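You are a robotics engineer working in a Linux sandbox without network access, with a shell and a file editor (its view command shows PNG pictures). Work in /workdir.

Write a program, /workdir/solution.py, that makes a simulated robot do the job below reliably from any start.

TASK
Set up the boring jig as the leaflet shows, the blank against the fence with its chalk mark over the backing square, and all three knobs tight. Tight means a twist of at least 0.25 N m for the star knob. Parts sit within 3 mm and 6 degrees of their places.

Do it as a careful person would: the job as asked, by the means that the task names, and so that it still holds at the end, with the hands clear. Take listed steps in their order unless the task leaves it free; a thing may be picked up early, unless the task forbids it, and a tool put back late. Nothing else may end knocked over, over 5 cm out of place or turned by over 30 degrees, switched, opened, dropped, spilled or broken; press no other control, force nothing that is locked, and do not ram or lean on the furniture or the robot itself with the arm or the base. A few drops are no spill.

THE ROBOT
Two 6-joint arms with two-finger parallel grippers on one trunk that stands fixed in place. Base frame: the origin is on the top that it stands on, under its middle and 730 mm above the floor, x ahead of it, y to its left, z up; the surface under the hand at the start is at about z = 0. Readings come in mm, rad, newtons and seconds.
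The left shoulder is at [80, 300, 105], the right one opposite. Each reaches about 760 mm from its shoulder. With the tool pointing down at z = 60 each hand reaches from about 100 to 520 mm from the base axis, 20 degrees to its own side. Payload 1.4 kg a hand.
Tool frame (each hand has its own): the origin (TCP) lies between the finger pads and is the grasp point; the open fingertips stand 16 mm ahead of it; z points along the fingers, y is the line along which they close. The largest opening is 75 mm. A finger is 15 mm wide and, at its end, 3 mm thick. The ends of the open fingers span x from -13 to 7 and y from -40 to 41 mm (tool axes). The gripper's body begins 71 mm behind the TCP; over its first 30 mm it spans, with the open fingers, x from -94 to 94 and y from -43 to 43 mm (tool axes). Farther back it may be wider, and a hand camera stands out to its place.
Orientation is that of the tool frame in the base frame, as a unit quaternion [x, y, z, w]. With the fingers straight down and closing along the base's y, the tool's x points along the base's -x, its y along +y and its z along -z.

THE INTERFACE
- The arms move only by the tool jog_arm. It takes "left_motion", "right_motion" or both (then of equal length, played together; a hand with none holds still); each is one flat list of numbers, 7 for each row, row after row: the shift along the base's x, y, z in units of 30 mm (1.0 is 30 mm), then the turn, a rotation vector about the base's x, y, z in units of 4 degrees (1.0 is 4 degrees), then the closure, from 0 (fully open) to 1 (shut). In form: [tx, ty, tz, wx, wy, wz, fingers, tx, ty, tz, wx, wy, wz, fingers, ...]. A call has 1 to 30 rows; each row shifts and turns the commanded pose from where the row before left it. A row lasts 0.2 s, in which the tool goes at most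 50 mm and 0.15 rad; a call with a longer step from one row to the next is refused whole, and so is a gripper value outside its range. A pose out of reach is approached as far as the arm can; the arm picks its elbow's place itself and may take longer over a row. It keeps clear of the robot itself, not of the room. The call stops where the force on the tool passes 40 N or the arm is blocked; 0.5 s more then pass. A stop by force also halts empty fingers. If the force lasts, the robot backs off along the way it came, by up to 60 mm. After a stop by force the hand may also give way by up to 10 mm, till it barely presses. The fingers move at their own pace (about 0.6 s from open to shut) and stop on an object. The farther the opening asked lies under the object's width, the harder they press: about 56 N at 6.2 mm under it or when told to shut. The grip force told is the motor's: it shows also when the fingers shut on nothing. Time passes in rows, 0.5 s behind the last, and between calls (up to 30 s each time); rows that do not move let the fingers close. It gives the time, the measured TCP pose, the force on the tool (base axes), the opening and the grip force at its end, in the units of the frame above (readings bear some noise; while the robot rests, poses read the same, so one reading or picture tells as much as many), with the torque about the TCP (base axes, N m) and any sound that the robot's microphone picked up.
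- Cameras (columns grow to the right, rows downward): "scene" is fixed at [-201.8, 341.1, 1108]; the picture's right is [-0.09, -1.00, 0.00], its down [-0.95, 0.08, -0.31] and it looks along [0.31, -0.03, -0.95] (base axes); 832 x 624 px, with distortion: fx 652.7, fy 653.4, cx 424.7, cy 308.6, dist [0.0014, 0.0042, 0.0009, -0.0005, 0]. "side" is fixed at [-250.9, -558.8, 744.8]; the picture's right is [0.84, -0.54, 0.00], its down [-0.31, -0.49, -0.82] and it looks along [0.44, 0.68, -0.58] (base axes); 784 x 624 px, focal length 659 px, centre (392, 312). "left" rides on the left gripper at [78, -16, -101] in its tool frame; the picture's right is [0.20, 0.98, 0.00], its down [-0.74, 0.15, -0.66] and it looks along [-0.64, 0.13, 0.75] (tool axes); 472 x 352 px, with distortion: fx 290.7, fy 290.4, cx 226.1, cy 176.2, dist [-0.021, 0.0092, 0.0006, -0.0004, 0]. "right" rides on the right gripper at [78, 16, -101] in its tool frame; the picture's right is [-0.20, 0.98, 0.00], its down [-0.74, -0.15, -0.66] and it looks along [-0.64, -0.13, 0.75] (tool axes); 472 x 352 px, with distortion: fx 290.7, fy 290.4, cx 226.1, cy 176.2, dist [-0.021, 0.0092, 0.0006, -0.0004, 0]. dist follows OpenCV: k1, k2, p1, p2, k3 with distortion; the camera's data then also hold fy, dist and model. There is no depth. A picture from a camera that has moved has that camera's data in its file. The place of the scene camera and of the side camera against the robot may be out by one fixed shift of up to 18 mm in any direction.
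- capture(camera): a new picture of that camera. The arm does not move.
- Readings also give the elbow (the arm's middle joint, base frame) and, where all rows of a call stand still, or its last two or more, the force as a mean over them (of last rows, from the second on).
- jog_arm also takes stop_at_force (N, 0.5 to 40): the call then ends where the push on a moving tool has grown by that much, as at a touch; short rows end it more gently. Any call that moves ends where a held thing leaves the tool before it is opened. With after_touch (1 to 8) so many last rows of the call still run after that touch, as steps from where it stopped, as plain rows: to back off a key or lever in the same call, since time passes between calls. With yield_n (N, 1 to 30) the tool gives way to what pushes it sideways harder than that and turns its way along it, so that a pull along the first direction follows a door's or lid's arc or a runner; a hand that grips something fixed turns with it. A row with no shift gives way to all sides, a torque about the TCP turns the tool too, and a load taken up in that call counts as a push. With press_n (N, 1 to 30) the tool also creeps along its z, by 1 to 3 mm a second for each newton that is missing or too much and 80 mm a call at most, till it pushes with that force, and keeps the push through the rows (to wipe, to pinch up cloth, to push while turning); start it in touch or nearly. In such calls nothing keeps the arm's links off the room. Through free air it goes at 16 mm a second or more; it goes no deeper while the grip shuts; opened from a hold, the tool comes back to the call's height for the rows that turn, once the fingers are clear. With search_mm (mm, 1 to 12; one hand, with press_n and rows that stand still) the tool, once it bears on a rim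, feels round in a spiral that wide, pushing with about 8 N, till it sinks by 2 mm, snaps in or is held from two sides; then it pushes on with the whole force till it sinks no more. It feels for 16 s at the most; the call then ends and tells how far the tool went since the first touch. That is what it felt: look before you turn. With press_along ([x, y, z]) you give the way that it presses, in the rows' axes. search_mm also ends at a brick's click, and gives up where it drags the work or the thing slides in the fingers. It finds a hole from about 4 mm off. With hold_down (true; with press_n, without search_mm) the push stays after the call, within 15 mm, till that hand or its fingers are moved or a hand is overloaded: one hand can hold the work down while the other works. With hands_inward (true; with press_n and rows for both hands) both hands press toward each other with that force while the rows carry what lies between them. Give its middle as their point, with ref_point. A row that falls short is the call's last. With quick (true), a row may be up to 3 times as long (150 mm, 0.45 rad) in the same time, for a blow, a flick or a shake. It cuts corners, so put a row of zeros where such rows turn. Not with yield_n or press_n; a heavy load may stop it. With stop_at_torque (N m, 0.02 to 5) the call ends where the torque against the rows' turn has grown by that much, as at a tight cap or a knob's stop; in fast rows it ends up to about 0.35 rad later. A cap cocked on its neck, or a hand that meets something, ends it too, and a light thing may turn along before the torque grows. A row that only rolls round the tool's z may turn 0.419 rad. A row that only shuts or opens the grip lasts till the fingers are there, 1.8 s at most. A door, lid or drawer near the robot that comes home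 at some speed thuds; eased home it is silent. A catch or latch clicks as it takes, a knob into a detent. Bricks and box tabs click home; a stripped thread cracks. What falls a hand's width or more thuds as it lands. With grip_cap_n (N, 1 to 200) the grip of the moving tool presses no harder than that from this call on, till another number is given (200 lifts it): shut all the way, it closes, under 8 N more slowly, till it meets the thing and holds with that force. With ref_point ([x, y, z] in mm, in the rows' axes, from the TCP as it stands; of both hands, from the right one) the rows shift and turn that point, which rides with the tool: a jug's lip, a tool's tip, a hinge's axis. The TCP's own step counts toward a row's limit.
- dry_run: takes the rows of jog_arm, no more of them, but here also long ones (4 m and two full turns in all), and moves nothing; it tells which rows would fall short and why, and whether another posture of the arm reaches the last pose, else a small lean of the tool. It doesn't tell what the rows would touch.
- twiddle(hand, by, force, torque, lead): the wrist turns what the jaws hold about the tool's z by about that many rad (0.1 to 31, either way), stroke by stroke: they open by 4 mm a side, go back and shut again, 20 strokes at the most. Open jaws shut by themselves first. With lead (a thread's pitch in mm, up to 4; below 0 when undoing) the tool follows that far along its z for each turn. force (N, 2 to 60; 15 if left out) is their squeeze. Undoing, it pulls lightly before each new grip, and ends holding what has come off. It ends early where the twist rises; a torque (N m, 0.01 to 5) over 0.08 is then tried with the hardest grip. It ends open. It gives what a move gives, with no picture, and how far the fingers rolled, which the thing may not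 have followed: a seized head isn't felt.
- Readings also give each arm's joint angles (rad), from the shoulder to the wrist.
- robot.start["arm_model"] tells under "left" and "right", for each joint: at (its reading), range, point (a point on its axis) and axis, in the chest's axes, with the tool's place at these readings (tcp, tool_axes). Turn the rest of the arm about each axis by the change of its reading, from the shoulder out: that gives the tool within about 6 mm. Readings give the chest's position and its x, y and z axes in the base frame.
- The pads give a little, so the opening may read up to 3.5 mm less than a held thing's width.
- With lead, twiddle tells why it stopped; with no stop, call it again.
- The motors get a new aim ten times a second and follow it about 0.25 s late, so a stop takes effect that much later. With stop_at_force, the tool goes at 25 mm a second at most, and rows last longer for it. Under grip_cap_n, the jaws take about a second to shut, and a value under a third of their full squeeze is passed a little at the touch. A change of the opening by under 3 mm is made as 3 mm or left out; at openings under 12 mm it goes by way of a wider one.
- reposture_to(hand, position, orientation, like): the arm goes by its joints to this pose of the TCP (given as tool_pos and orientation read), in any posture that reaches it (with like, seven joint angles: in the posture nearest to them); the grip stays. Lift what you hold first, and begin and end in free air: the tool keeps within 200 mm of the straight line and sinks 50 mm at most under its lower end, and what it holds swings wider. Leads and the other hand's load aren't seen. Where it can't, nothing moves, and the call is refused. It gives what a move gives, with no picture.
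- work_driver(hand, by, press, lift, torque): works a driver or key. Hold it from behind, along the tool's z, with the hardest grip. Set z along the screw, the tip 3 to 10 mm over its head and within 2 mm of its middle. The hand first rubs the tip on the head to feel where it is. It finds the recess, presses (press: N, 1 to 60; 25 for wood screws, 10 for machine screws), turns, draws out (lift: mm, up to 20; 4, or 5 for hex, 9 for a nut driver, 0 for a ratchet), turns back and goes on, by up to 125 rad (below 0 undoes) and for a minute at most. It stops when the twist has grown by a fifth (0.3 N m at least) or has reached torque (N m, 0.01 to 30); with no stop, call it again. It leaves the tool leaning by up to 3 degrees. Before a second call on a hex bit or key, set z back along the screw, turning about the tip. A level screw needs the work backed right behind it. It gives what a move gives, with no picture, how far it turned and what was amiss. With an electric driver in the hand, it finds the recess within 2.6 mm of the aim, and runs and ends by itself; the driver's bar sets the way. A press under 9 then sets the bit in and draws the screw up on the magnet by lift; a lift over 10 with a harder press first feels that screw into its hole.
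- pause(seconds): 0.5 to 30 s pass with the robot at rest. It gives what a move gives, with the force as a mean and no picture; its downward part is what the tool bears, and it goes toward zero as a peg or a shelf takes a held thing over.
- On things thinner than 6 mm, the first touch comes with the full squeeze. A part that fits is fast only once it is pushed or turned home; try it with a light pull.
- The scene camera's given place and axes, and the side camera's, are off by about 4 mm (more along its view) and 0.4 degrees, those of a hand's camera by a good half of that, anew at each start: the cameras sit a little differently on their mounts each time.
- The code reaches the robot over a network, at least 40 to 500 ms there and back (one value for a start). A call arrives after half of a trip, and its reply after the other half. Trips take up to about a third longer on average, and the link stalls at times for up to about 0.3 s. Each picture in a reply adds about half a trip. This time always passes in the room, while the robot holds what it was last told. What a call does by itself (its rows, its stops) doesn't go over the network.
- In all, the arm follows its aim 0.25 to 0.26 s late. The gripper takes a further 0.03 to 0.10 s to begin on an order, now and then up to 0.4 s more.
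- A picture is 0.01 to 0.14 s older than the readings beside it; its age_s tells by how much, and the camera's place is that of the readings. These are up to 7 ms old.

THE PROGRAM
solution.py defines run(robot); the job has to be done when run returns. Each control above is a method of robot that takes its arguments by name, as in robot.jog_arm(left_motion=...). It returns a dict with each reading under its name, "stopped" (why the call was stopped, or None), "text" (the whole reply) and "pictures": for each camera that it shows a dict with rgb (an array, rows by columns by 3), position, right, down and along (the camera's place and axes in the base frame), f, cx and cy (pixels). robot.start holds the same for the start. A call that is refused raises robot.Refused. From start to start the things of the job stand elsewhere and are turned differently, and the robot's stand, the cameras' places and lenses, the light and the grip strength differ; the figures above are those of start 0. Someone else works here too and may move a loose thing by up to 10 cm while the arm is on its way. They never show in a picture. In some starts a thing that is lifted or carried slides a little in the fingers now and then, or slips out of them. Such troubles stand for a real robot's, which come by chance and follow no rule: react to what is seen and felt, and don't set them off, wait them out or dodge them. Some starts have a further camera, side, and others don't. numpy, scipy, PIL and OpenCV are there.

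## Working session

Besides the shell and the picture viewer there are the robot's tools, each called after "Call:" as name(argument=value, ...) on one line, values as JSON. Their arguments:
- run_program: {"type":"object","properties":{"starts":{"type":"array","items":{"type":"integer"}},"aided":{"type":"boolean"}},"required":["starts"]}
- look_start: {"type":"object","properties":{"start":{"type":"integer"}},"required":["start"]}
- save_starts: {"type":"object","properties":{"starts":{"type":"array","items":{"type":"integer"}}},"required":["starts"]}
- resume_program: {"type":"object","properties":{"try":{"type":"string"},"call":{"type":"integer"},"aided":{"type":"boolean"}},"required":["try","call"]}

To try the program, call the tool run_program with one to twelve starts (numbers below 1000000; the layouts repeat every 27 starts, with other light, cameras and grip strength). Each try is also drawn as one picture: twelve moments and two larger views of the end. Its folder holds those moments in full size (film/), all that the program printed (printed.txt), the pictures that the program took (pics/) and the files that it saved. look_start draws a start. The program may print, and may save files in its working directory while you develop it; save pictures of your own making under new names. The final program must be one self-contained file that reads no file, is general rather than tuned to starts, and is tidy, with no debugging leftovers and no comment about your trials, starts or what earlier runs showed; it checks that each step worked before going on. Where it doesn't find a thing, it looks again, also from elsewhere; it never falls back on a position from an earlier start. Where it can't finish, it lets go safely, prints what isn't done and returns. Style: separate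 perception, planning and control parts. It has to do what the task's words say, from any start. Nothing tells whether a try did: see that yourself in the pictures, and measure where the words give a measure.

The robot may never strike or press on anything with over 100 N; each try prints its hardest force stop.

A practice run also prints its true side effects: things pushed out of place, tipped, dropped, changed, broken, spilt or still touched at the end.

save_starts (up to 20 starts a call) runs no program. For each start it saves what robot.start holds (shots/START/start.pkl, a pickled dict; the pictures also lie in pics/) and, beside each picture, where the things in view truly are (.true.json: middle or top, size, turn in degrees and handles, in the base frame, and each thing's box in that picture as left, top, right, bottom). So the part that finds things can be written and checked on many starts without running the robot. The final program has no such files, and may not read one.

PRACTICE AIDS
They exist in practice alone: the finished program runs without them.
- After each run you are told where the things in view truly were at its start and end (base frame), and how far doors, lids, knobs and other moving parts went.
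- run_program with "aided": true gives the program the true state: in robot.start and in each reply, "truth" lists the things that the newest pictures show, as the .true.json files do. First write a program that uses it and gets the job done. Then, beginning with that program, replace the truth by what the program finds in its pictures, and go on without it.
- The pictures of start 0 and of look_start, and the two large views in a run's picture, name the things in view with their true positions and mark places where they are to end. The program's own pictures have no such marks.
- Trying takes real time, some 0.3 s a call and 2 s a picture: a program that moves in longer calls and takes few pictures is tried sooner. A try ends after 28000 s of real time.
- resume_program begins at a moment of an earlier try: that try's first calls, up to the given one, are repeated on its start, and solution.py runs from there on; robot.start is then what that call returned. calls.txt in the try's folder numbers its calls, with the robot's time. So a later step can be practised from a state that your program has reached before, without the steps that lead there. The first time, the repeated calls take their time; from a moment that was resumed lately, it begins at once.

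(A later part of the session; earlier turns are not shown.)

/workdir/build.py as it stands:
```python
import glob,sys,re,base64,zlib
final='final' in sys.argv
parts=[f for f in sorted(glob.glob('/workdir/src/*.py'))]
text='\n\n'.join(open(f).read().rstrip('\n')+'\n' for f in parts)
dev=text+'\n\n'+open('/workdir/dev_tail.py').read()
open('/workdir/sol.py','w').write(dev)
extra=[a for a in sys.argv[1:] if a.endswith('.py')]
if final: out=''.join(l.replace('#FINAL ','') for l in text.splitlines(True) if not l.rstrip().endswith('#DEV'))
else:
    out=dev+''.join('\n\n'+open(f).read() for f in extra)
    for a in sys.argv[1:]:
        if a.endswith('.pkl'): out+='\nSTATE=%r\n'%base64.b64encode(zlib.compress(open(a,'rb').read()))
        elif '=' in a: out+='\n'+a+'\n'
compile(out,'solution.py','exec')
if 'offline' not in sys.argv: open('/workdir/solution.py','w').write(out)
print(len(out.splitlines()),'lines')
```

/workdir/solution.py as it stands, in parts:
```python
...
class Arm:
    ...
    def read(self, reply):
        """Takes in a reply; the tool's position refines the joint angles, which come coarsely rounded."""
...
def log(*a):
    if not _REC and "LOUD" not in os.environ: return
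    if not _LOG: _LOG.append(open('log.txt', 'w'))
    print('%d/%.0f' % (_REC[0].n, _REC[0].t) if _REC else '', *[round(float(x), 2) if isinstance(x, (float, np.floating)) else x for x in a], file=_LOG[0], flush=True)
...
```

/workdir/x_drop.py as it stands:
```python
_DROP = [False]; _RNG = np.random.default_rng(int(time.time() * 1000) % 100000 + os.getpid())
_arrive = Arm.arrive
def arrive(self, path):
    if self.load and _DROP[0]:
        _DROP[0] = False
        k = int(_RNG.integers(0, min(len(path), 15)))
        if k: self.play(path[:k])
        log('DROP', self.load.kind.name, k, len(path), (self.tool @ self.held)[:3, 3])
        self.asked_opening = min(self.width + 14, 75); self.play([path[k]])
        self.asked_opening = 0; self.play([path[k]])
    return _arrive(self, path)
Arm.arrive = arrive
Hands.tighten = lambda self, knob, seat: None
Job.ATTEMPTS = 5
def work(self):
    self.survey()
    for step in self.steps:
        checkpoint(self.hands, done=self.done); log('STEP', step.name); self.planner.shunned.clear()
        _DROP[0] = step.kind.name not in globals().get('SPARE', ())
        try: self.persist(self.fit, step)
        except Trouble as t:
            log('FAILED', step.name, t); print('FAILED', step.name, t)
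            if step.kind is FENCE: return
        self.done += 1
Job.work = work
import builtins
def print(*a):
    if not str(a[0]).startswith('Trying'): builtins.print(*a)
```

Call:
run_program(starts=[3,4,8,9,12,14,15,22,24,2])

```text
start 3: the program crashed; ended at 0 s after 0 calls; force stops 0; side effects: none; picture: runs/032_start3/film.png
truly, at the start (base frame, mm): backing square middle [228.0, 183.0, 6.0], turned 49.0 degrees; beech fence middle [439.0, 396.0, 15.0], turned -88.0 degrees; washer middle [333.0, 726.0, 25.0], turned -92.0 degrees; stop pin middle [146.0, 607.0, 18.0], turned 28.0 degrees; washer middle [283.0, 728.0, 25.0], turned -92.0 degrees; stop pin middle [107.0, 726.0, 18.0], turned 156.0 degrees; opener blank middle [239.0, 77.0, 11.0], turned -168.0 degrees; heel block middle [116.0, 525.0, 13.0], turned -15.0 degrees; clamp bar middle [474.0, 186.0, 7.0], turned -171.0 degrees; star knob middle [424.0, 777.0, 12.0], turned -156.0 degrees; star knob middle [468.0, 673.0, 12.0], turned -65.0 degrees; star knob middle [336.0, 681.0, 27.0], turned 178.0 degrees; cross screw middle [463.0, -242.0, 24.0], turned -90.0 degrees; thumb nut middle [463.0, -353.0, 23.0], turned -90.0 degrees; oak backboard middle [318.0, -350.0, 41.0], turned -90.0 degrees; screw block middle [463.0, -220.0, 11.0], turned -90.0 degrees
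truly, at the end (base frame, mm): backing square middle [228.0, 183.0, 6.0], turned 49.0 degrees; beech fence middle [439.0, 396.0, 15.0], turned -88.0 degrees; washer middle [333.0, 726.0, 25.0], turned -92.0 degrees; stop pin middle [146.0, 607.0, 18.0], turned 28.0 degrees; washer middle [283.0, 728.0, 25.0], turned -92.0 degrees; stop pin middle [107.0, 726.0, 18.0], turned 156.0 degrees; opener blank middle [239.0, 77.0, 11.0], turned -168.0 degrees; heel block middle [116.0, 525.0, 13.0], turned -15.0 degrees; clamp bar middle [474.0, 186.0, 7.0], turned -171.0 degrees; star knob middle [424.0, 777.0, 12.0], turned -156.0 degrees; star knob middle [468.0, 673.0, 12.0], turned -65.0 degrees; star knob middle [336.0, 681.0, 27.0], turned 178.0 degrees; cross screw middle [463.0, -242.0, 24.0], turned -90.0 degrees; thumb nut middle [463.0, -353.0, 23.0], turned -90.0 degrees; oak backboard middle [318.0, -350.0, 41.0], turned -90.0 degrees; screw block middle [463.0, -220.0, 11.0], turned -90.0 degrees
Traceback (most recent call last):
  File "solution.py", line 2873, in run
    _run(Rec(robot))
    ~~~~^^^^^^^^^^^^
  File "solution.py", line 2808, in run
    job.work()
    ~~~~~~~~^^
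  File "solution.py", line 2894, in work
    self.survey()
    ~~~~~~~~~~~^^
  File "solution.py", line 2672, in survey
    eyes.find_leaflet(views)
    ~~~~~~~~~~~~~~~~~^^^^^^^
  File "solution.py", line 1086, in find_leaflet
    log('leaflet', best.support, best.share, show(best.T))  #DEV
    ~~~^^^^^^^^^^^^^^^^^^^^^^^^^^^^^^^^^^^^^^^^^^^^^^^^^^^
  File "solution.py", line 2822, in log
    print('%d/%.0f' % (_REC[0].n, _REC[0].t) if _REC else '', *[round(float(x), 2) if isinstance(x, (float, np.floating)) else x for x in a], file=_LOG[0], flush=True)
    ~~~~~^^^^^^^^^^^^^^^^^^^^^^^^^^^^^^^^^^^^^^^^^^^^^^^^^^^^^^^^^^^^^^^^^^^^^^^^^^^^^^^^^^^^^^^^^^^^^^^^^^^^^^^^^^^^^^^^^^^^^^^^^^^^^^^^^^^^^^^^^^^^^^^^^^^^^^^^^^^^^^
TypeError: print() got an unexpected keyword argument 'file'

During handling of the above exception, another exception occurred:

Traceback (most recent call last):
  File "solution.py", line 2876, in run
    import traceback; log(traceback.format_exc()); print(traceback.format_exc()[-300:])
                      ~~~^^^^^^^^^^^^^^^^^^^^^^^^
  File "solution.py", line 2822, in log
    print('%d/%.0f' % (_REC[0].n, _REC[0].t) if _REC else '', *[round(float(x), 2) if isinstance(x, (float, np.floating)) else x for x in a], file=_LOG[0], flush=True)
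    ~~~~~^^^^^^^^^^^^^^^^^^^^^^^^^^^^^^^^^^^^^^^^^^^^^^^^^^^^^^^^^^^^^^^^^^^^^^^^^^^^^^^^^^^^^^^^^^^^^^^^^^^^^^^^^^^^^^^^^^^^^^^^^^^^^^^^^^^^^^^^^^^^^^^^^^^^^^^^^^^^^^
TypeError: print() got an unexpected keyword argument 'file'

start 4: the program crashed; ended at 0 s after 0 calls; force stops 0; side effects: none; picture: runs/032_start4/film.png
truly, at the start (base frame, mm): backing square middle [145.0, -103.0, 6.0], turned -134.0 degrees; beech fence middle [408.0, 181.0, 15.0], turned -90.0 degrees; washer middle [333.0, 441.0, 25.0], turned -85.0 degrees; stop pin middle [104.0, 117.0, 18.0], turned 71.0 degrees; washer middle [284.0, 436.0, 25.0], turned -85.0 degrees; stop pin middle [129.0, 461.0, 18.0], turned 135.0 degrees; opener blank middle [274.0, -133.0, 11.0], turned -33.0 degrees; heel block middle [352.0, -225.0, 13.0], turned -9.0 degrees; clamp bar middle [415.0, -38.0, 7.0], turned 7.0 degrees; star knob middle [470.0, 449.0, 12.0], turned 177.0 degrees; star knob middle [391.0, 421.0, 27.0], turned 52.0 degrees; star knob middle [305.0, 353.0, 27.0], turned -73.0 degrees; cross screwdriver middle [338.0, -325.0, 15.0], turned 0.0 degrees; knob board middle [344.0, 410.0, 14.0], turned -85.0 degrees; jig base middle [278.0, 150.0, 41.0], turned -90.0 degrees; cast opener middle [258.0, -415.0, 17.0], turned 0.0 degrees
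truly, at the end (base frame, mm): backing square middle [145.0, -103.0, 6.0], turned -134.0 degrees; beech fence middle [408.0, 181.0, 15.0], turned -90.0 degrees; washer middle [333.0, 441.0, 25.0], turned -85.0 degrees; stop pin middle [104.0, 117.0, 18.0], turned 71.0 degrees; washer middle [284.0, 436.0, 25.0], turned -85.0 degrees; stop pin middle [129.0, 461.0, 18.0], turned 135.0 degrees; opener blank middle [274.0, -133.0, 11.0], turned -33.0 degrees; heel block middle [352.0, -225.0, 13.0], turned -9.0 degrees; clamp bar middle [415.0, -38.0, 7.0], turned 7.0 degrees; star knob middle [470.0, 449.0, 12.0], turned 177.0 degrees; star knob middle [391.0, 421.0, 27.0], turned 52.0 degrees; star knob middle [305.0, 353.0, 27.0], turned -73.0 degrees; cross screwdriver middle [338.0, -325.0, 15.0], turned 0.0 degrees; knob board middle [344.0, 410.0, 14.0], turned -85.0 degrees; jig base middle [278.0, 150.0, 41.0], turned -90.0 degrees; cast opener middle [258.0, -415.0, 17.0], turned 0.0 degrees
Traceback (most recent call last):
  File "solution.py", line 2873, in run
    _run(Rec(robot))
    ~~~~^^^^^^^^^^^^
  File "solution.py", line 2808, in run
    job.work()
    ~~~~~~~~^^
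  File "solution.py", line 2894, in work
    self.survey()
    ~~~~~~~~~~~^^
  File "solution.py", line 2672, in survey
    eyes.find_leaflet(views)
    ~~~~~~~~~~~~~~~~~^^^^^^^
  File "solution.py", line 1086, in find_leaflet
    log('leaflet', best.support, best.share, show(best.T))  #DEV
    ~~~^^^^^^^^^^^^^^^^^^^^^^^^^^^^^^^^^^^^^^^^^^^^^^^^^^^
  File "solution.py", line 2822, in log
    print('%d/%.0f' % (_REC[0].n, _REC[0].t) if _REC else '', *[round(float(x), 2) if isinstance(x, (float, np.floating)) else x for x in a], file=_LOG[0], flush=True)
    ~~~~~^^^^^^^^^^^^^^^^^^^^^^^^^^^^^^^^^^^^^^^^^^^^^^^^^^^^^^^^^^^^^^^^^^^^^^^^^^^^^^^^^^^^^^^^^^^^^^^^^^^^^^^^^^^^^^^^^^^^^^^^^^^^^^^^^^^^^^^^^^^^^^^^^^^^^^^^^^^^^^
TypeError: print() got an unexpected keyword argument 'file'

During handling of the above exception, another exception occurred:

Traceback (most recent call last):
  File "solution.py", line 2876, in run
    import traceback; log(traceback.format_exc()); print(traceback.format_exc()[-300:])
                      ~~~^^^^^^^^^^^^^^^^^^^^^^^^
  File "solution.py", line 2822, in log
    print('%d/%.0f' % (_REC[0].n, _REC[0].t) if _REC else '', *[round(float(x), 2) if isinstance(x, (float, np.floating)) else x for x in a], file=_LOG[0], flush=True)
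    ~~~~~^^^^^^^^^^^^^^^^^^^^^^^^^^^^^^^^^^^^^^^^^^^^^^^^^^^^^^^^^^^^^^^^^^^^^^^^^^^^^^^^^^^^^^^^^^^^^^^^^^^^^^^^^^^^^^^^^^^^^^^^^^^^^^^^^^^^^^^^^^^^^^^^^^^^^^^^^^^^^^
TypeError: print() got an unexpected keyword argument 'file'

start 8: the program crashed; ended at 0 s after 0 calls; force stops 0; side effects: none; picture: runs/032_start8/film.png
truly, at the start (base frame, mm): backing square middle [210.0, -255.0, 6.0], turned -68.0 degrees; beech fence middle [457.0, -110.0, 15.0], turned -92.0 degrees; washer middle [319.0, 227.0, 25.0], turned -82.0 degrees; stop pin middle [141.0, 56.0, 18.0], turned -75.0 degrees; washer middle [269.0, 220.0, 25.0], turned -82.0 degrees; stop pin middle [140.0, -3.0, 18.0], turned -118.0 degrees; opener blank middle [215.0, -388.0, 11.0], turned 124.0 degrees; heel block middle [371.0, -330.0, 13.0], turned -137.0 degrees; clamp bar middle [85.0, -84.0, 7.0], turned 140.0 degrees; star knob middle [466.0, 238.0, 12.0], turned -60.0 degrees; star knob middle [467.0, 159.0, 12.0], turned -47.0 degrees; star knob middle [328.0, 163.0, 27.0], turned -82.0 degrees; knob board middle [331.0, 196.0, 14.0], turned -82.0 degrees; stop holder middle [208.0, 185.0, 10.0], turned -90.0 degrees; jig leaflet middle [602.0, -151.0, 133.0], turned -91.0 degrees; cross screwdriver middle [338.0, -525.0, 15.0], turned 0.0 degrees
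truly, at the end (base frame, mm): backing square middle [210.0, -255.0, 6.0], turned -68.0 degrees; beech fence middle [457.0, -110.0, 15.0], turned -92.0 degrees; washer middle [319.0, 227.0, 25.0], turned -82.0 degrees; stop pin middle [141.0, 56.0, 18.0], turned -75.0 degrees; washer middle [269.0, 220.0, 25.0], turned -82.0 degrees; stop pin middle [140.0, -3.0, 18.0], turned -118.0 degrees; opener blank middle [215.0, -388.0, 11.0], turned 124.0 degrees; heel block middle [371.0, -330.0, 13.0], turned -137.0 degrees; clamp bar middle [85.0, -84.0, 7.0], turned 140.0 degrees; star knob middle [466.0, 238.0, 12.0], turned -60.0 degrees; star knob middle [467.0, 159.0, 12.0], turned -47.0 degrees; star knob middle [328.0, 163.0, 27.0], turned -82.0 degrees; knob board middle [331.0, 196.0, 14.0], turned -82.0 degrees; stop holder middle [208.0, 185.0, 10.0], turned -90.0 degrees; jig leaflet middle [602.0, -151.0, 133.0], turned -91.0 degrees; cross screwdriver middle [338.0, -525.0, 15.0], turned 0.0 degrees
Traceback (most recent call last):
  File "solution.py", line 2873, in run
    _run(Rec(robot))
    ~~~~^^^^^^^^^^^^
  File "solution.py", line 2808, in run
    job.work()
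    ~~~~~~~~^^
  File "solution.py", line 2894, in work
    self.survey()
    ~~~~~~~~~~~^^
  File "solution.py", line 2672, in survey
    eyes.find_leaflet(views)
    ~~~~~~~~~~~~~~~~~^^^^^^^
  File "solution.py", line 1086, in find_leaflet
    log('leaflet', best.support, best.share, show(best.T))  #DEV
    ~~~^^^^^^^^^^^^^^^^^^^^^^^^^^^^^^^^^^^^^^^^^^^^^^^^^^^
  File "solution.py", line 2822, in log
    print('%d/%.0f' % (_REC[0].n, _REC[0].t) if _REC else '', *[round(float(x), 2) if isinstance(x, (float, np.floating)) else x for x in a], file=_LOG[0], flush=True)
    ~~~~~^^^^^^^^^^^^^^^^^^^^^^^^^^^^^^^^^^^^^^^^^^^^^^^^^^^^^^^^^^^^^^^^^^^^^^^^^^^^^^^^^^^^^^^^^^^^^^^^^^^^^^^^^^^^^^^^^^^^^^^^^^^^^^^^^^^^^^^^^^^^^^^^^^^^^^^^^^^^^^
TypeError: print() got an unexpected keyword argument 'file'

During handling of the above exception, another exception occurred:

Traceback (most recent call last):
  File "solution.py", line 2876, in run
    import traceback; log(traceback.format_exc()); print(traceback.format_exc()[-300:])
                      ~~~^^^^^^^^^^^^^^^^^^^^^^^^
  File "solution.py", line 2822, in log
    print('%d/%.0f' % (_REC[0].n, _REC[0].t) if _REC else '', *[round(float(x), 2) if isinstance(x, (float, np.floating)) else x for x in a], file=_LOG[0], flush=True)
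    ~~~~~^^^^^^^^^^^^^^^^^^^^^^^^^^^^^^^^^^^^^^^^^^^^^^^^^^^^^^^^^^^^^^^^^^^^^^^^^^^^^^^^^^^^^^^^^^^^^^^^^^^^^^^^^^^^^^^^^^^^^^^^^^^^^^^^^^^^^^^^^^^^^^^^^^^^^^^^^^^^^^
TypeError: print() got an unexpected keyword argument 'file'

start 9: the program crashed; ended at 0 s after 0 calls; force stops 0; side effects: none; picture: runs/032_start9/film.png
truly, at the start (base frame, mm): backing square middle [7.0, -146.0, 6.0], turned -93.0 degrees; beech fence middle [430.0, -70.0, 15.0], turned -98.0 degrees; washer middle [348.0, 235.0, 25.0], turned -94.0 degrees; stop pin middle [517.0, 251.0, 18.0], turned -57.0 degrees; washer middle [298.0, 239.0, 25.0], turned -94.0 degrees; stop pin middle [358.0, 341.0, 18.0], turned -14.0 degrees; opener blank middle [309.0, -308.0, 11.0], turned 16.0 degrees; heel block middle [81.0, -56.0, 13.0], turned 171.0 degrees; clamp bar middle [260.0, -425.0, 7.0], turned 47.0 degrees; star knob middle [422.0, 230.0, 27.0], turned 101.0 degrees; star knob middle [444.0, 158.0, 14.0], turned 66.0 degrees; star knob middle [302.0, 165.0, 27.0], turned 22.0 degrees; knob board middle [354.0, 203.0, 14.0], turned -94.0 degrees; stop holder middle [208.0, 185.0, 10.0], turned -90.0 degrees; cross screwdriver middle [338.0, -525.0, 15.0], turned 0.0 degrees; jig base middle [278.0, -50.0, 41.0], turned -90.0 degrees
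truly, at the end (base frame, mm): backing square middle [7.0, -146.0, 6.0], turned -93.0 degrees; beech fence middle [430.0, -70.0, 15.0], turned -98.0 degrees; washer middle [348.0, 235.0, 25.0], turned -94.0 degrees; stop pin middle [517.0, 251.0, 18.0], turned -57.0 degrees; washer middle [298.0, 239.0, 25.0], turned -94.0 degrees; stop pin middle [358.0, 341.0, 18.0], turned -14.0 degrees; opener blank middle [309.0, -308.0, 11.0], turned 16.0 degrees; heel block middle [81.0, -56.0, 13.0], turned 171.0 degrees; clamp bar middle [260.0, -425.0, 7.0], turned 47.0 degrees; star knob middle [422.0, 230.0, 27.0], turned 101.0 degrees; star knob middle [444.0, 158.0, 14.0], turned 66.0 degrees; star knob middle [302.0, 165.0, 27.0], turned 22.0 degrees; knob board middle [354.0, 203.0, 14.0], turned -94.0 degrees; stop holder middle [208.0, 185.0, 10.0], turned -90.0 degrees; cross screwdriver middle [338.0, -525.0, 15.0], turned 0.0 degrees; jig base middle [278.0, -50.0, 41.0], turned -90.0 degrees
Traceback (most recent call last):
  File "solution.py", line 2873, in run
    _run(Rec(robot))
    ~~~~^^^^^^^^^^^^
  File "solution.py", line 2808, in run
    job.work()
    ~~~~~~~~^^
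  File "solution.py", line 2894, in work
    self.survey()
    ~~~~~~~~~~~^^
  File "solution.py", line 2672, in survey
    eyes.find_leaflet(views)
    ~~~~~~~~~~~~~~~~~^^^^^^^
  File "solution.py", line 1086, in find_leaflet
    log('leaflet', best.support, best.share, show(best.T))  #DEV
    ~~~^^^^^^^^^^^^^^^^^^^^^^^^^^^^^^^^^^^^^^^^^^^^^^^^^^^
  File "solution.py", line 2822, in log
    print('%d/%.0f' % (_REC[0].n, _REC[0].t) if _REC else '', *[round(float(x), 2) if isinstance(x, (float, np.floating)) else x for x in a], file=_LOG[0], flush=True)
    ~~~~~^^^^^^^^^^^^^^^^^^^^^^^^^^^^^^^^^^^^^^^^^^^^^^^^^^^^^^^^^^^^^^^^^^^^^^^^^^^^^^^^^^^^^^^^^^^^^^^^^^^^^^^^^^^^^^^^^^^^^^^^^^^^^^^^^^^^^^^^^^^^^^^^^^^^^^^^^^^^^^
TypeError: print() got an unexpected keyword argument 'file'

During handling of the above exception, another exception occurred:

Traceback (most recent call last):
  File "solution.py", line 2876, in run
    import traceback; log(traceback.format_exc()); print(traceback.format_exc()[-300:])
                      ~~~^^^^^^^^^^^^^^^^^^^^^^^^
  File "solution.py", line 2822, in log
    print('%d/%.0f' % (_REC[0].n, _REC[0].t) if _REC else '', *[round(float(x), 2) if isinstance(x, (float, np.floating)) else x for x in a], file=_LOG[0], flush=True)
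    ~~~~~^^^^^^^^^^^^^^^^^^^^^^^^^^^^^^^^^^^^^^^^^^^^^^^^^^^^^^^^^^^^^^^^^^^^^^^^^^^^^^^^^^^^^^^^^^^^^^^^^^^^^^^^^^^^^^^^^^^^^^^^^^^^^^^^^^^^^^^^^^^^^^^^^^^^^^^^^^^^^^
TypeError: print() got an unexpected keyword argument 'file'

start 12: the program crashed; ended at 0 s after 0 calls; force stops 0; side effects: none; picture: runs/032_start12/film.png
truly, at the start (base frame, mm): backing square middle [104.0, 86.0, 6.0], turned 21.0 degrees; beech fence middle [423.0, 250.0, 15.0], turned -90.0 degrees; washer middle [335.0, 527.0, 25.0], turned -90.0 degrees; stop pin middle [481.0, 288.0, 18.0], turned 86.0 degrees; washer middle [285.0, 527.0, 25.0], turned -90.0 degrees; stop pin middle [281.0, 604.0, 18.0], turned 111.0 degrees; opener blank middle [174.0, -65.0, 11.0], turned -14.0 degrees; heel block middle [366.0, -25.0, 13.0], turned -144.0 degrees; clamp bar middle [313.0, -133.0, 7.0], turned -100.0 degrees; star knob middle [484.0, 522.0, 12.0], turned 124.0 degrees; star knob middle [464.0, 446.0, 12.0], turned -141.0 degrees; star knob middle [289.0, 468.0, 27.0], turned -113.0 degrees; cross screwdriver middle [338.0, -225.0, 15.0], turned 0.0 degrees; stop holder middle [208.0, 485.0, 10.0], turned -90.0 degrees; screw block middle [463.0, -420.0, 11.0], turned -90.0 degrees; cast opener middle [258.0, -315.0, 17.0], turned 0.0 degrees
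truly, at the end (base frame, mm): backing square middle [104.0, 86.0, 6.0], turned 21.0 degrees; beech fence middle [423.0, 250.0, 15.0], turned -90.0 degrees; washer middle [335.0, 527.0, 25.0], turned -90.0 degrees; stop pin middle [481.0, 288.0, 18.0], turned 86.0 degrees; washer middle [285.0, 527.0, 25.0], turned -90.0 degrees; stop pin middle [281.0, 604.0, 18.0], turned 111.0 degrees; opener blank middle [174.0, -65.0, 11.0], turned -14.0 degrees; heel block middle [366.0, -25.0, 13.0], turned -144.0 degrees; clamp bar middle [313.0, -133.0, 7.0], turned -100.0 degrees; star knob middle [484.0, 522.0, 12.0], turned 124.0 degrees; star knob middle [464.0, 446.0, 12.0], turned -141.0 degrees; star knob middle [289.0, 468.0, 27.0], turned -113.0 degrees; cross screwdriver middle [338.0, -225.0, 15.0], turned 0.0 degrees; stop holder middle [208.0, 485.0, 10.0], turned -90.0 degrees; screw block middle [463.0, -420.0, 11.0], turned -90.0 degrees; cast opener middle [258.0, -315.0, 17.0], turned 0.0 degrees
Traceback (most recent call last):
  File "solution.py", line 2873, in run
    _run(Rec(robot))
    ~~~~^^^^^^^^^^^^
  File "solution.py", line 2808, in run
    job.work()
    ~~~~~~~~^^
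  File "solution.py", line 2894, in work
    self.survey()
    ~~~~~~~~~~~^^
  File "solution.py", line 2672, in survey
    eyes.find_leaflet(views)
    ~~~~~~~~~~~~~~~~~^^^^^^^
  File "solution.py", line 1086, in find_leaflet
    log('leaflet', best.support, best.share, show(best.T))  #DEV
    ~~~^^^^^^^^^^^^^^^^^^^^^^^^^^^^^^^^^^^^^^^^^^^^^^^^^^^
  File "solution.py", line 2822, in log
    print('%d/%.0f' % (_REC[0].n, _REC[0].t) if _REC else '', *[round(float(x), 2) if isinstance(x, (float, np.floating)) else x for x in a], file=_LOG[0], flush=True)
    ~~~~~^^^^^^^^^^^^^^^^^^^^^^^^^^^^^^^^^^^^^^^^^^^^^^^^^^^^^^^^^^^^^^^^^^^^^^^^^^^^^^^^^^^^^^^^^^^^^^^^^^^^^^^^^^^^^^^^^^^^^^^^^^^^^^^^^^^^^^^^^^^^^^^^^^^^^^^^^^^^^^
TypeError: print() got an unexpected keyword argument 'file'

During handling of the above exception, another exception occurred:

Traceback (most recent call last):
  File "solution.py", line 2876, in run
    import traceback; log(traceback.format_exc()); print(traceback.format_exc()[-300:])
                      ~~~^^^^^^^^^^^^^^^^^^^^^^^^
  File "solution.py", line 2822, in log
    print('%d/%.0f' % (_REC[0].n, _REC[0].t) if _REC else '', *[round(float(x), 2) if isinstance(x, (float, np.floating)) else x for x in a], file=_LOG[0], flush=True)
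    ~~~~~^^^^^^^^^^^^^^^^^^^^^^^^^^^^^^^^^^^^^^^^^^^^^^^^^^^^^^^^^^^^^^^^^^^^^^^^^^^^^^^^^^^^^^^^^^^^^^^^^^^^^^^^^^^^^^^^^^^^^^^^^^^^^^^^^^^^^^^^^^^^^^^^^^^^^^^^^^^^^^
TypeError: print() got an unexpected keyword argument 'file'

start 14: the program crashed; ended at 0 s after 0 calls; force stops 0; side effects: none; picture: runs/032_start14/film.png
truly, at the start (base frame, mm): backing square middle [28.0, -135.0, 6.0], turned 160.0 degrees; beech fence middle [362.0, 2.0, 15.0], turned -91.0 degrees; washer middle [280.0, 278.0, 25.0], turned -84.0 degrees; stop pin middle [30.0, 128.0, 18.0], turned -93.0 degrees; washer middle [231.0, 273.0, 25.0], turned -84.0 degrees; stop pin middle [48.0, -65.0, 18.0], turned 76.0 degrees; opener blank middle [279.0, -271.0, 11.0], turned -4.0 degrees; heel block middle [416.0, -70.0, 13.0], turned -85.0 degrees; clamp bar middle [440.0, -310.0, 7.0], turned 40.0 degrees; star knob middle [351.0, 362.0, 12.0], turned 112.0 degrees; star knob middle [394.0, 215.0, 13.0], turned -8.0 degrees; star knob middle [249.0, 201.0, 27.0], turned 99.0 degrees; knob board middle [292.0, 247.0, 14.0], turned -84.0 degrees; cross screwdriver middle [288.0, -475.0, 15.0], turned 0.0 degrees; stop holder middle [158.0, 235.0, 10.0], turned -90.0 degrees; jig leaflet middle [569.0, 3.0, 133.0], turned -91.0 degrees
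truly, at the end (base frame, mm): backing square middle [28.0, -135.0, 6.0], turned 160.0 degrees; beech fence middle [362.0, 2.0, 15.0], turned -91.0 degrees; washer middle [280.0, 278.0, 25.0], turned -84.0 degrees; stop pin middle [30.0, 128.0, 18.0], turned -93.0 degrees; washer middle [231.0, 273.0, 25.0], turned -84.0 degrees; stop pin middle [48.0, -65.0, 18.0], turned 76.0 degrees; opener blank middle [279.0, -271.0, 11.0], turned -4.0 degrees; heel block middle [416.0, -70.0, 13.0], turned -85.0 degrees; clamp bar middle [440.0, -310.0, 7.0], turned 40.0 degrees; star knob middle [351.0, 362.0, 12.0], turned 112.0 degrees; star knob middle [394.0, 215.0, 13.0], turned -8.0 degrees; star knob middle [249.0, 201.0, 27.0], turned 99.0 degrees; knob board middle [292.0, 247.0, 14.0], turned -84.0 degrees; cross screwdriver middle [288.0, -475.0, 15.0], turned 0.0 degrees; stop holder middle [158.0, 235.0, 10.0], turned -90.0 degrees; jig leaflet middle [569.0, 3.0, 133.0], turned -91.0 degrees
Traceback (most recent call last):
  File "solution.py", line 2873, in run
    _run(Rec(robot))
    ~~~~^^^^^^^^^^^^
  File "solution.py", line 2808, in run
    job.work()
    ~~~~~~~~^^
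  File "solution.py", line 2894, in work
    self.survey()
    ~~~~~~~~~~~^^
  File "solution.py", line 2672, in survey
    eyes.find_leaflet(views)
    ~~~~~~~~~~~~~~~~~^^^^^^^
  File "solution.py", line 1086, in find_leaflet
    log('leaflet', best.support, best.share, show(best.T))  #DEV
    ~~~^^^^^^^^^^^^^^^^^^^^^^^^^^^^^^^^^^^^^^^^^^^^^^^^^^^
  File "solution.py", line 2822, in log
    print('%d/%.0f' % (_REC[0].n, _REC[0].t) if _REC else '', *[round(float(x), 2) if isinstance(x, (float, np.floating)) else x for x in a], file=_LOG[0], flush=True)
    ~~~~~^^^^^^^^^^^^^^^^^^^^^^^^^^^^^^^^^^^^^^^^^^^^^^^^^^^^^^^^^^^^^^^^^^^^^^^^^^^^^^^^^^^^^^^^^^^^^^^^^^^^^^^^^^^^^^^^^^^^^^^^^^^^^^^^^^^^^^^^^^^^^^^^^^^^^^^^^^^^^^
TypeError: print() got an unexpected keyword argument 'file'

During handling of the above exception, another exception occurred:

Traceback (most recent call last):
  File "solution.py", line 2876, in run
    import traceback; log(traceback.format_exc()); print(traceback.format_exc()[-300:])
                      ~~~^^^^^^^^^^^^^^^^^^^^^^^^
  File "solution.py", line 2822, in log
    print('%d/%.0f' % (_REC[0].n, _REC[0].t) if _REC else '', *[round(float(x), 2) if isinstance(x, (float, np.floating)) else x for x in a], file=_LOG[0], flush=True)
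    ~~~~~^^^^^^^^^^^^^^^^^^^^^^^^^^^^^^^^^^^^^^^^^^^^^^^^^^^^^^^^^^^^^^^^^^^^^^^^^^^^^^^^^^^^^^^^^^^^^^^^^^^^^^^^^^^^^^^^^^^^^^^^^^^^^^^^^^^^^^^^^^^^^^^^^^^^^^^^^^^^^^
TypeError: print() got an unexpected keyword argument 'file'

start 15: the program crashed; ended at 0 s after 0 calls; force stops 0; side effects: none; picture: runs/032_start15/film.png
truly, at the start (base frame, mm): backing square middle [145.0, -77.0, 6.0], turned 12.0 degrees; beech fence middle [451.0, 219.0, 15.0], turned -85.0 degrees; washer middle [350.0, 487.0, 25.0], turned -85.0 degrees; stop pin middle [26.0, 479.0, 18.0], turned -97.0 degrees; washer middle [300.0, 483.0, 25.0], turned -85.0 degrees; stop pin middle [493.0, 440.0, 18.0], turned -2.0 degrees; opener blank middle [209.0, -180.0, 11.0], turned -17.0 degrees; heel block middle [126.0, 123.0, 13.0], turned -117.0 degrees; clamp bar middle [432.0, 13.0, 7.0], turned -145.0 degrees; star knob middle [396.0, 534.0, 14.0], turned 177.0 degrees; star knob middle [439.0, 458.0, 27.0], turned -172.0 degrees; star knob middle [355.0, 424.0, 27.0], turned -85.0 degrees; cross screwdriver middle [338.0, -275.0, 15.0], turned 0.0 degrees; cast opener middle [258.0, -365.0, 17.0], turned 0.0 degrees; cross screw middle [463.0, -448.0, 24.0], turned -90.0 degrees; screw block middle [463.0, -470.0, 11.0], turned -90.0 degrees
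truly, at the end (base frame, mm): backing square middle [145.0, -77.0, 6.0], turned 12.0 degrees; beech fence middle [451.0, 219.0, 15.0], turned -85.0 degrees; washer middle [350.0, 487.0, 25.0], turned -85.0 degrees; stop pin middle [26.0, 479.0, 18.0], turned -97.0 degrees; washer middle [300.0, 483.0, 25.0], turned -85.0 degrees; stop pin middle [493.0, 440.0, 18.0], turned -2.0 degrees; opener blank middle [209.0, -180.0, 11.0], turned -17.0 degrees; heel block middle [126.0, 123.0, 13.0], turned -117.0 degrees; clamp bar middle [432.0, 13.0, 7.0], turned -145.0 degrees; star knob middle [396.0, 534.0, 14.0], turned 177.0 degrees; star knob middle [439.0, 458.0, 27.0], turned -172.0 degrees; star knob middle [355.0, 424.0, 27.0], turned -85.0 degrees; cross screwdriver middle [338.0, -275.0, 15.0], turned 0.0 degrees; cast opener middle [258.0, -365.0, 17.0], turned 0.0 degrees; cross screw middle [463.0, -448.0, 24.0], turned -90.0 degrees; screw block middle [463.0, -470.0, 11.0], turned -90.0 degrees
Traceback (most recent call last):
  File "solution.py", line 2873, in run
    _run(Rec(robot))
    ~~~~^^^^^^^^^^^^
  File "solution.py", line 2808, in run
    job.work()
    ~~~~~~~~^^
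  File "solution.py", line 2894, in work
    self.survey()
    ~~~~~~~~~~~^^
  File "solution.py", line 2672, in survey
    eyes.find_leaflet(views)
    ~~~~~~~~~~~~~~~~~^^^^^^^
  File "solution.py", line 1086, in find_leaflet
    log('leaflet', best.support, best.share, show(best.T))  #DEV
    ~~~^^^^^^^^^^^^^^^^^^^^^^^^^^^^^^^^^^^^^^^^^^^^^^^^^^^
  File "solution.py", line 2822, in log
    print('%d/%.0f' % (_REC[0].n, _REC[0].t) if _REC else '', *[round(float(x), 2) if isinstance(x, (float, np.floating)) else x for x in a], file=_LOG[0], flush=True)
    ~~~~~^^^^^^^^^^^^^^^^^^^^^^^^^^^^^^^^^^^^^^^^^^^^^^^^^^^^^^^^^^^^^^^^^^^^^^^^^^^^^^^^^^^^^^^^^^^^^^^^^^^^^^^^^^^^^^^^^^^^^^^^^^^^^^^^^^^^^^^^^^^^^^^^^^^^^^^^^^^^^^
TypeError: print() got an unexpected keyword argument 'file'

During handling of the above exception, another exception occurred:

Traceback (most recent call last):
  File "solution.py", line 2876, in run
    import traceback; log(traceback.format_exc()); print(traceback.format_exc()[-300:])
                      ~~~^^^^^^^^^^^^^^^^^^^^^^^^
  File "solution.py", line 2822, in log
    print('%d/%.0f' % (_REC[0].n, _REC[0].t) if _REC else '', *[round(float(x), 2) if isinstance(x, (float, np.floating)) else x for x in a], file=_LOG[0], flush=True)
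    ~~~~~^^^^^^^^^^^^^^^^^^^^^^^^^^^^^^^^^^^^^^^^^^^^^^^^^^^^^^^^^^^^^^^^^^^^^^^^^^^^^^^^^^^^^^^^^^^^^^^^^^^^^^^^^^^^^^^^^^^^^^^^^^^^^^^^^^^^^^^^^^^^^^^^^^^^^^^^^^^^^^
TypeError: print() got an unexpected keyword argument 'file'

start 22: the program crashed; ended at 0 s after 0 calls; force stops 0; side effects: none; picture: runs/032_start22/film.png
truly, at the start (base frame, mm): backing square middle [73.0, 77.0, 6.0], turned -107.0 degrees; beech fence middle [423.0, 150.0, 15.0], turned -90.0 degrees; washer middle [326.0, 459.0, 25.0], turned -84.0 degrees; stop pin middle [149.0, 241.0, 18.0], turned 167.0 degrees; washer middle [276.0, 454.0, 25.0], turned -84.0 degrees; stop pin middle [149.0, 104.0, 18.0], turned -170.0 degrees; opener blank middle [304.0, -139.0, 11.0], turned 138.0 degrees; heel block middle [111.0, -125.0, 13.0], turned 10.0 degrees; clamp bar middle [403.0, -104.0, 7.0], turned 3.0 degrees; star knob middle [470.0, 475.0, 12.0], turned 68.0 degrees; star knob middle [450.0, 401.0, 12.0], turned 52.0 degrees; star knob middle [333.0, 396.0, 27.0], turned -84.0 degrees; cross screwdriver middle [338.0, -325.0, 15.0], turned 0.0 degrees; knob board middle [337.0, 428.0, 14.0], turned -84.0 degrees; jig base middle [278.0, 150.0, 41.0], turned -90.0 degrees; cast opener middle [258.0, -415.0, 17.0], turned 0.0 degrees
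truly, at the end (base frame, mm): backing square middle [73.0, 77.0, 6.0], turned -107.0 degrees; beech fence middle [423.0, 150.0, 15.0], turned -90.0 degrees; washer middle [326.0, 459.0, 25.0], turned -84.0 degrees; stop pin middle [149.0, 241.0, 18.0], turned 167.0 degrees; washer middle [276.0, 454.0, 25.0], turned -84.0 degrees; stop pin middle [149.0, 104.0, 18.0], turned -170.0 degrees; opener blank middle [304.0, -139.0, 11.0], turned 138.0 degrees; heel block middle [111.0, -125.0, 13.0], turned 10.0 degrees; clamp bar middle [403.0, -104.0, 7.0], turned 3.0 degrees; star knob middle [470.0, 475.0, 12.0], turned 68.0 degrees; star knob middle [450.0, 401.0, 12.0], turned 52.0 degrees; star knob middle [333.0, 396.0, 27.0], turned -84.0 degrees; cross screwdriver middle [338.0, -325.0, 15.0], turned 0.0 degrees; knob board middle [337.0, 428.0, 14.0], turned -84.0 degrees; jig base middle [278.0, 150.0, 41.0], turned -90.0 degrees; cast opener middle [258.0, -415.0, 17.0], turned 0.0 degrees
Traceback (most recent call last):
  File "solution.py", line 2873, in run
    _run(Rec(robot))
    ~~~~^^^^^^^^^^^^
  File "solution.py", line 2808, in run
    job.work()
    ~~~~~~~~^^
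  File "solution.py", line 2894, in work
    self.survey()
    ~~~~~~~~~~~^^
  File "solution.py", line 2672, in survey
    eyes.find_leaflet(views)
    ~~~~~~~~~~~~~~~~~^^^^^^^
  File "solution.py", line 1086, in find_leaflet
    log('leaflet', best.support, best.share, show(best.T))  #DEV
    ~~~^^^^^^^^^^^^^^^^^^^^^^^^^^^^^^^^^^^^^^^^^^^^^^^^^^^
  File "solution.py", line 2822, in log
    print('%d/%.0f' % (_REC[0].n, _REC[0].t) if _REC else '', *[round(float(x), 2) if isinstance(x, (float, np.floating)) else x for x in a], file=_LOG[0], flush=True)
    ~~~~~^^^^^^^^^^^^^^^^^^^^^^^^^^^^^^^^^^^^^^^^^^^^^^^^^^^^^^^^^^^^^^^^^^^^^^^^^^^^^^^^^^^^^^^^^^^^^^^^^^^^^^^^^^^^^^^^^^^^^^^^^^^^^^^^^^^^^^^^^^^^^^^^^^^^^^^^^^^^^^
TypeError: print() got an unexpected keyword argument 'file'

During handling of the above exception, another exception occurred:

Traceback (most recent call last):
  File "solution.py", line 2876, in run
    import traceback; log(traceback.format_exc()); print(traceback.format_exc()[-300:])
                      ~~~^^^^^^^^^^^^^^^^^^^^^^^^
  File "solution.py", line 2822, in log
    print('%d/%.0f' % (_REC[0].n, _REC[0].t) if _REC else '', *[round(float(x), 2) if isinstance(x, (float, np.floating)) else x for x in a], file=_LOG[0], flush=True)
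    ~~~~~^^^^^^^^^^^^^^^^^^^^^^^^^^^^^^^^^^^^^^^^^^^^^^^^^^^^^^^^^^^^^^^^^^^^^^^^^^^^^^^^^^^^^^^^^^^^^^^^^^^^^^^^^^^^^^^^^^^^^^^^^^^^^^^^^^^^^^^^^^^^^^^^^^^^^^^^^^^^^^
TypeError: print() got an unexpected keyword argument 'file'

start 24: the program crashed; ended at 0 s after 0 calls; force stops 0; side effects: none; picture: runs/032_start24/film.png
truly, at the start (base frame, mm): backing square middle [60.0, 129.0, 6.0], turned 26.0 degrees; beech fence middle [420.0, 370.0, 15.0], turned -94.0 degrees; washer middle [371.0, 671.0, 25.0], turned -107.0 degrees; stop pin middle [102.0, 486.0, 18.0], turned -144.0 degrees; washer middle [323.0, 686.0, 25.0], turned -107.0 degrees; stop pin middle [15.0, 573.0, 18.0], turned 12.0 degrees; opener blank middle [360.0, 50.0, 11.0], turned -30.0 degrees; heel block middle [419.0, 155.0, 13.0], turned 101.0 degrees; clamp bar middle [262.0, 166.0, 7.0], turned -92.0 degrees; star knob middle [437.0, 694.0, 14.0], turned 164.0 degrees; star knob middle [435.0, 615.0, 27.0], turned 93.0 degrees; star knob middle [310.0, 595.0, 27.0], turned 177.0 degrees; cross screw middle [463.0, -298.0, 24.0], turned -90.0 degrees; cross screw middle [463.0, -342.0, 24.0], turned -90.0 degrees; screw block middle [463.0, -320.0, 11.0], turned -90.0 degrees; jig base middle [278.0, 350.0, 41.0], turned -90.0 degrees
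truly, at the end (base frame, mm): backing square middle [60.0, 129.0, 6.0], turned 26.0 degrees; beech fence middle [420.0, 370.0, 15.0], turned -94.0 degrees; washer middle [371.0, 671.0, 25.0], turned -107.0 degrees; stop pin middle [102.0, 486.0, 18.0], turned -144.0 degrees; washer middle [323.0, 686.0, 25.0], turned -107.0 degrees; stop pin middle [15.0, 573.0, 18.0], turned 12.0 degrees; opener blank middle [360.0, 50.0, 11.0], turned -30.0 degrees; heel block middle [419.0, 155.0, 13.0], turned 101.0 degrees; clamp bar middle [262.0, 166.0, 7.0], turned -92.0 degrees; star knob middle [437.0, 694.0, 14.0], turned 164.0 degrees; star knob middle [435.0, 615.0, 27.0], turned 93.0 degrees; star knob middle [310.0, 595.0, 27.0], turned 177.0 degrees; cross screw middle [463.0, -298.0, 24.0], turned -90.0 degrees; cross screw middle [463.0, -342.0, 24.0], turned -90.0 degrees; screw block middle [463.0, -320.0, 11.0], turned -90.0 degrees; jig base middle [278.0, 350.0, 41.0], turned -90.0 degrees
Traceback (most recent call last):
  File "solution.py", line 2873, in run
    _run(Rec(robot))
    ~~~~^^^^^^^^^^^^
  File "solution.py", line 2808, in run
    job.work()
    ~~~~~~~~^^
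  File "solution.py", line 2894, in work
    self.survey()
    ~~~~~~~~~~~^^
  File "solution.py", line 2672, in survey
    eyes.find_leaflet(views)
    ~~~~~~~~~~~~~~~~~^^^^^^^
  File "solution.py", line 1086, in find_leaflet
    log('leaflet', best.support, best.share, show(best.T))  #DEV
    ~~~^^^^^^^^^^^^^^^^^^^^^^^^^^^^^^^^^^^^^^^^^^^^^^^^^^^
  File "solution.py", line 2822, in log
    print('%d/%.0f' % (_REC[0].n, _REC[0].t) if _REC else '', *[round(float(x), 2) if isinstance(x, (float, np.floating)) else x for x in a], file=_LOG[0], flush=True)
    ~~~~~^^^^^^^^^^^^^^^^^^^^^^^^^^^^^^^^^^^^^^^^^^^^^^^^^^^^^^^^^^^^^^^^^^^^^^^^^^^^^^^^^^^^^^^^^^^^^^^^^^^^^^^^^^^^^^^^^^^^^^^^^^^^^^^^^^^^^^^^^^^^^^^^^^^^^^^^^^^^^^
TypeError: print() got an unexpected keyword argument 'file'

During handling of the above exception, another exception occurred:

Traceback (most recent call last):
  File "solution.py", line 2876, in run
    import traceback; log(traceback.format_exc()); print(traceback.format_exc()[-300:])
                      ~~~^^^^^^^^^^^^^^^^^^^^^^^^
  File "solution.py", line 2822, in log
    print('%d/%.0f' % (_REC[0].n, _REC[0].t) if _REC else '', *[round(float(x), 2) if isinstance(x, (float, np.floating)) else x for x in a], file=_LOG[0], flush=True)
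    ~~~~~^^^^^^^^^^^^^^^^^^^^^^^^^^^^^^^^^^^^^^^^^^^^^^^^^^^^^^^^^^^^^^^^^^^^^^^^^^^^^^^^^^^^^^^^^^^^^^^^^^^^^^^^^^^^^^^^^^^^^^^^^^^^^^^^^^^^^^^^^^^^^^^^^^^^^^^^^^^^^^
TypeError: print() got an unexpected keyword argument 'file'

start 2: the program crashed; ended at 0 s after 0 calls; force stops 0; side effects: none; picture: runs/032_start2/film.png
truly, at the start (base frame, mm): backing square middle [101.0, 163.0, 6.0], turned -95.0 degrees; beech fence middle [441.0, 340.0, 15.0], turned -90.0 degrees; washer middle [372.0, 624.0, 25.0], turned -79.0 degrees; stop pin middle [195.0, 752.0, 18.0], turned 61.0 degrees; washer middle [323.0, 615.0, 25.0], turned -79.0 degrees; stop pin middle [175.0, 682.0, 18.0], turned 148.0 degrees; opener blank middle [159.0, -35.0, 11.0], turned -122.0 degrees; heel block middle [266.0, 137.0, 13.0], turned -104.0 degrees; clamp bar middle [356.0, 128.0, 7.0], turned 158.0 degrees; star knob middle [472.0, 642.0, 14.0], turned -102.0 degrees; star knob middle [443.0, 572.0, 27.0], turned -79.0 degrees; star knob middle [384.0, 561.0, 27.0], turned -79.0 degrees; stop holder middle [208.0, 585.0, 10.0], turned -90.0 degrees; cross screw middle [463.0, -298.0, 24.0], turned -90.0 degrees; cross screw middle [463.0, -342.0, 24.0], turned -90.0 degrees; screw block middle [463.0, -320.0, 11.0], turned -90.0 degrees
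truly, at the end (base frame, mm): backing square middle [101.0, 163.0, 6.0], turned -95.0 degrees; beech fence middle [441.0, 340.0, 15.0], turned -90.0 degrees; washer middle [372.0, 624.0, 25.0], turned -79.0 degrees; stop pin middle [195.0, 752.0, 18.0], turned 61.0 degrees; washer middle [323.0, 615.0, 25.0], turned -79.0 degrees; stop pin middle [175.0, 682.0, 18.0], turned 148.0 degrees; opener blank middle [159.0, -35.0, 11.0], turned -122.0 degrees; heel block middle [266.0, 137.0, 13.0], turned -104.0 degrees; clamp bar middle [356.0, 128.0, 7.0], turned 158.0 degrees; star knob middle [472.0, 642.0, 14.0], turned -102.0 degrees; star knob middle [443.0, 572.0, 27.0], turned -79.0 degrees; star knob middle [384.0, 561.0, 27.0], turned -79.0 degrees; stop holder middle [208.0, 585.0, 10.0], turned -90.0 degrees; cross screw middle [463.0, -298.0, 24.0], turned -90.0 degrees; cross screw middle [463.0, -342.0, 24.0], turned -90.0 degrees; screw block middle [463.0, -320.0, 11.0], turned -90.0 degrees
Traceback (most recent call last):
  File "solution.py", line 2873, in run
    _run(Rec(robot))
    ~~~~^^^^^^^^^^^^
  File "solution.py", line 2808, in run
    job.work()
    ~~~~~~~~^^
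  File "solution.py", line 2894, in work
    self.survey()
    ~~~~~~~~~~~^^
  File "solution.py", line 2672, in survey
    eyes.find_leaflet(views)
    ~~~~~~~~~~~~~~~~~^^^^^^^
  File "solution.py", line 1086, in find_leaflet
    log('leaflet', best.support, best.share, show(best.T))  #DEV
    ~~~^^^^^^^^^^^^^^^^^^^^^^^^^^^^^^^^^^^^^^^^^^^^^^^^^^^
  File "solution.py", line 2822, in log
    print('%d/%.0f' % (_REC[0].n, _REC[0].t) if _REC else '', *[round(float(x), 2) if isinstance(x, (float, np.floating)) else x for x in a], file=_LOG[0], flush=True)
    ~~~~~^^^^^^^^^^^^^^^^^^^^^^^^^^^^^^^^^^^^^^^^^^^^^^^^^^^^^^^^^^^^^^^^^^^^^^^^^^^^^^^^^^^^^^^^^^^^^^^^^^^^^^^^^^^^^^^^^^^^^^^^^^^^^^^^^^^^^^^^^^^^^^^^^^^^^^^^^^^^^^
TypeError: print() got an unexpected keyword argument 'file'

During handling of the above exception, another exception occurred:

Traceback (most recent call last):
  File "solution.py", line 2876, in run
    import traceback; log(traceback.format_exc()); print(traceback.format_exc()[-300:])
                      ~~~^^^^^^^^^^^^^^^^^^^^^^^^
  File "solution.py", line 2822, in log
    print('%d/%.0f' % (_REC[0].n, _REC[0].t) if _REC else '', *[round(float(x), 2) if isinstance(x, (float, np.floating)) else x for x in a], file=_LOG[0], flush=True)
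    ~~~~~^^^^^^^^^^^^^^^^^^^^^^^^^^^^^^^^^^^^^^^^^^^^^^^^^^^^^^^^^^^^^^^^^^^^^^^^^^^^^^^^^^^^^^^^^^^^^^^^^^^^^^^^^^^^^^^^^^^^^^^^^^^^^^^^^^^^^^^^^^^^^^^^^^^^^^^^^^^^^^
TypeError: print() got an unexpected keyword argument 'file'
```

```bash
cd /workdir; sed -i 's/^def print(\*a):/def print(*a, **k):/; s/builtins.print(\*a)/builtins.print(*a, **k)/' x_drop.py; python3 build.py x_drop.py; python3 - <<'E'
import runpy,os
os.environ['LOUD']='1'; os.chdir('/tmp')
g=runpy.run_path('/workdir/solution.py'); g['log']('hello',1.234); print(open('/tmp/log.txt').read())
E
rm -rf runs/032_*; mv src_032 src_033
```

```text
2906 lines
 hello 1.23
```

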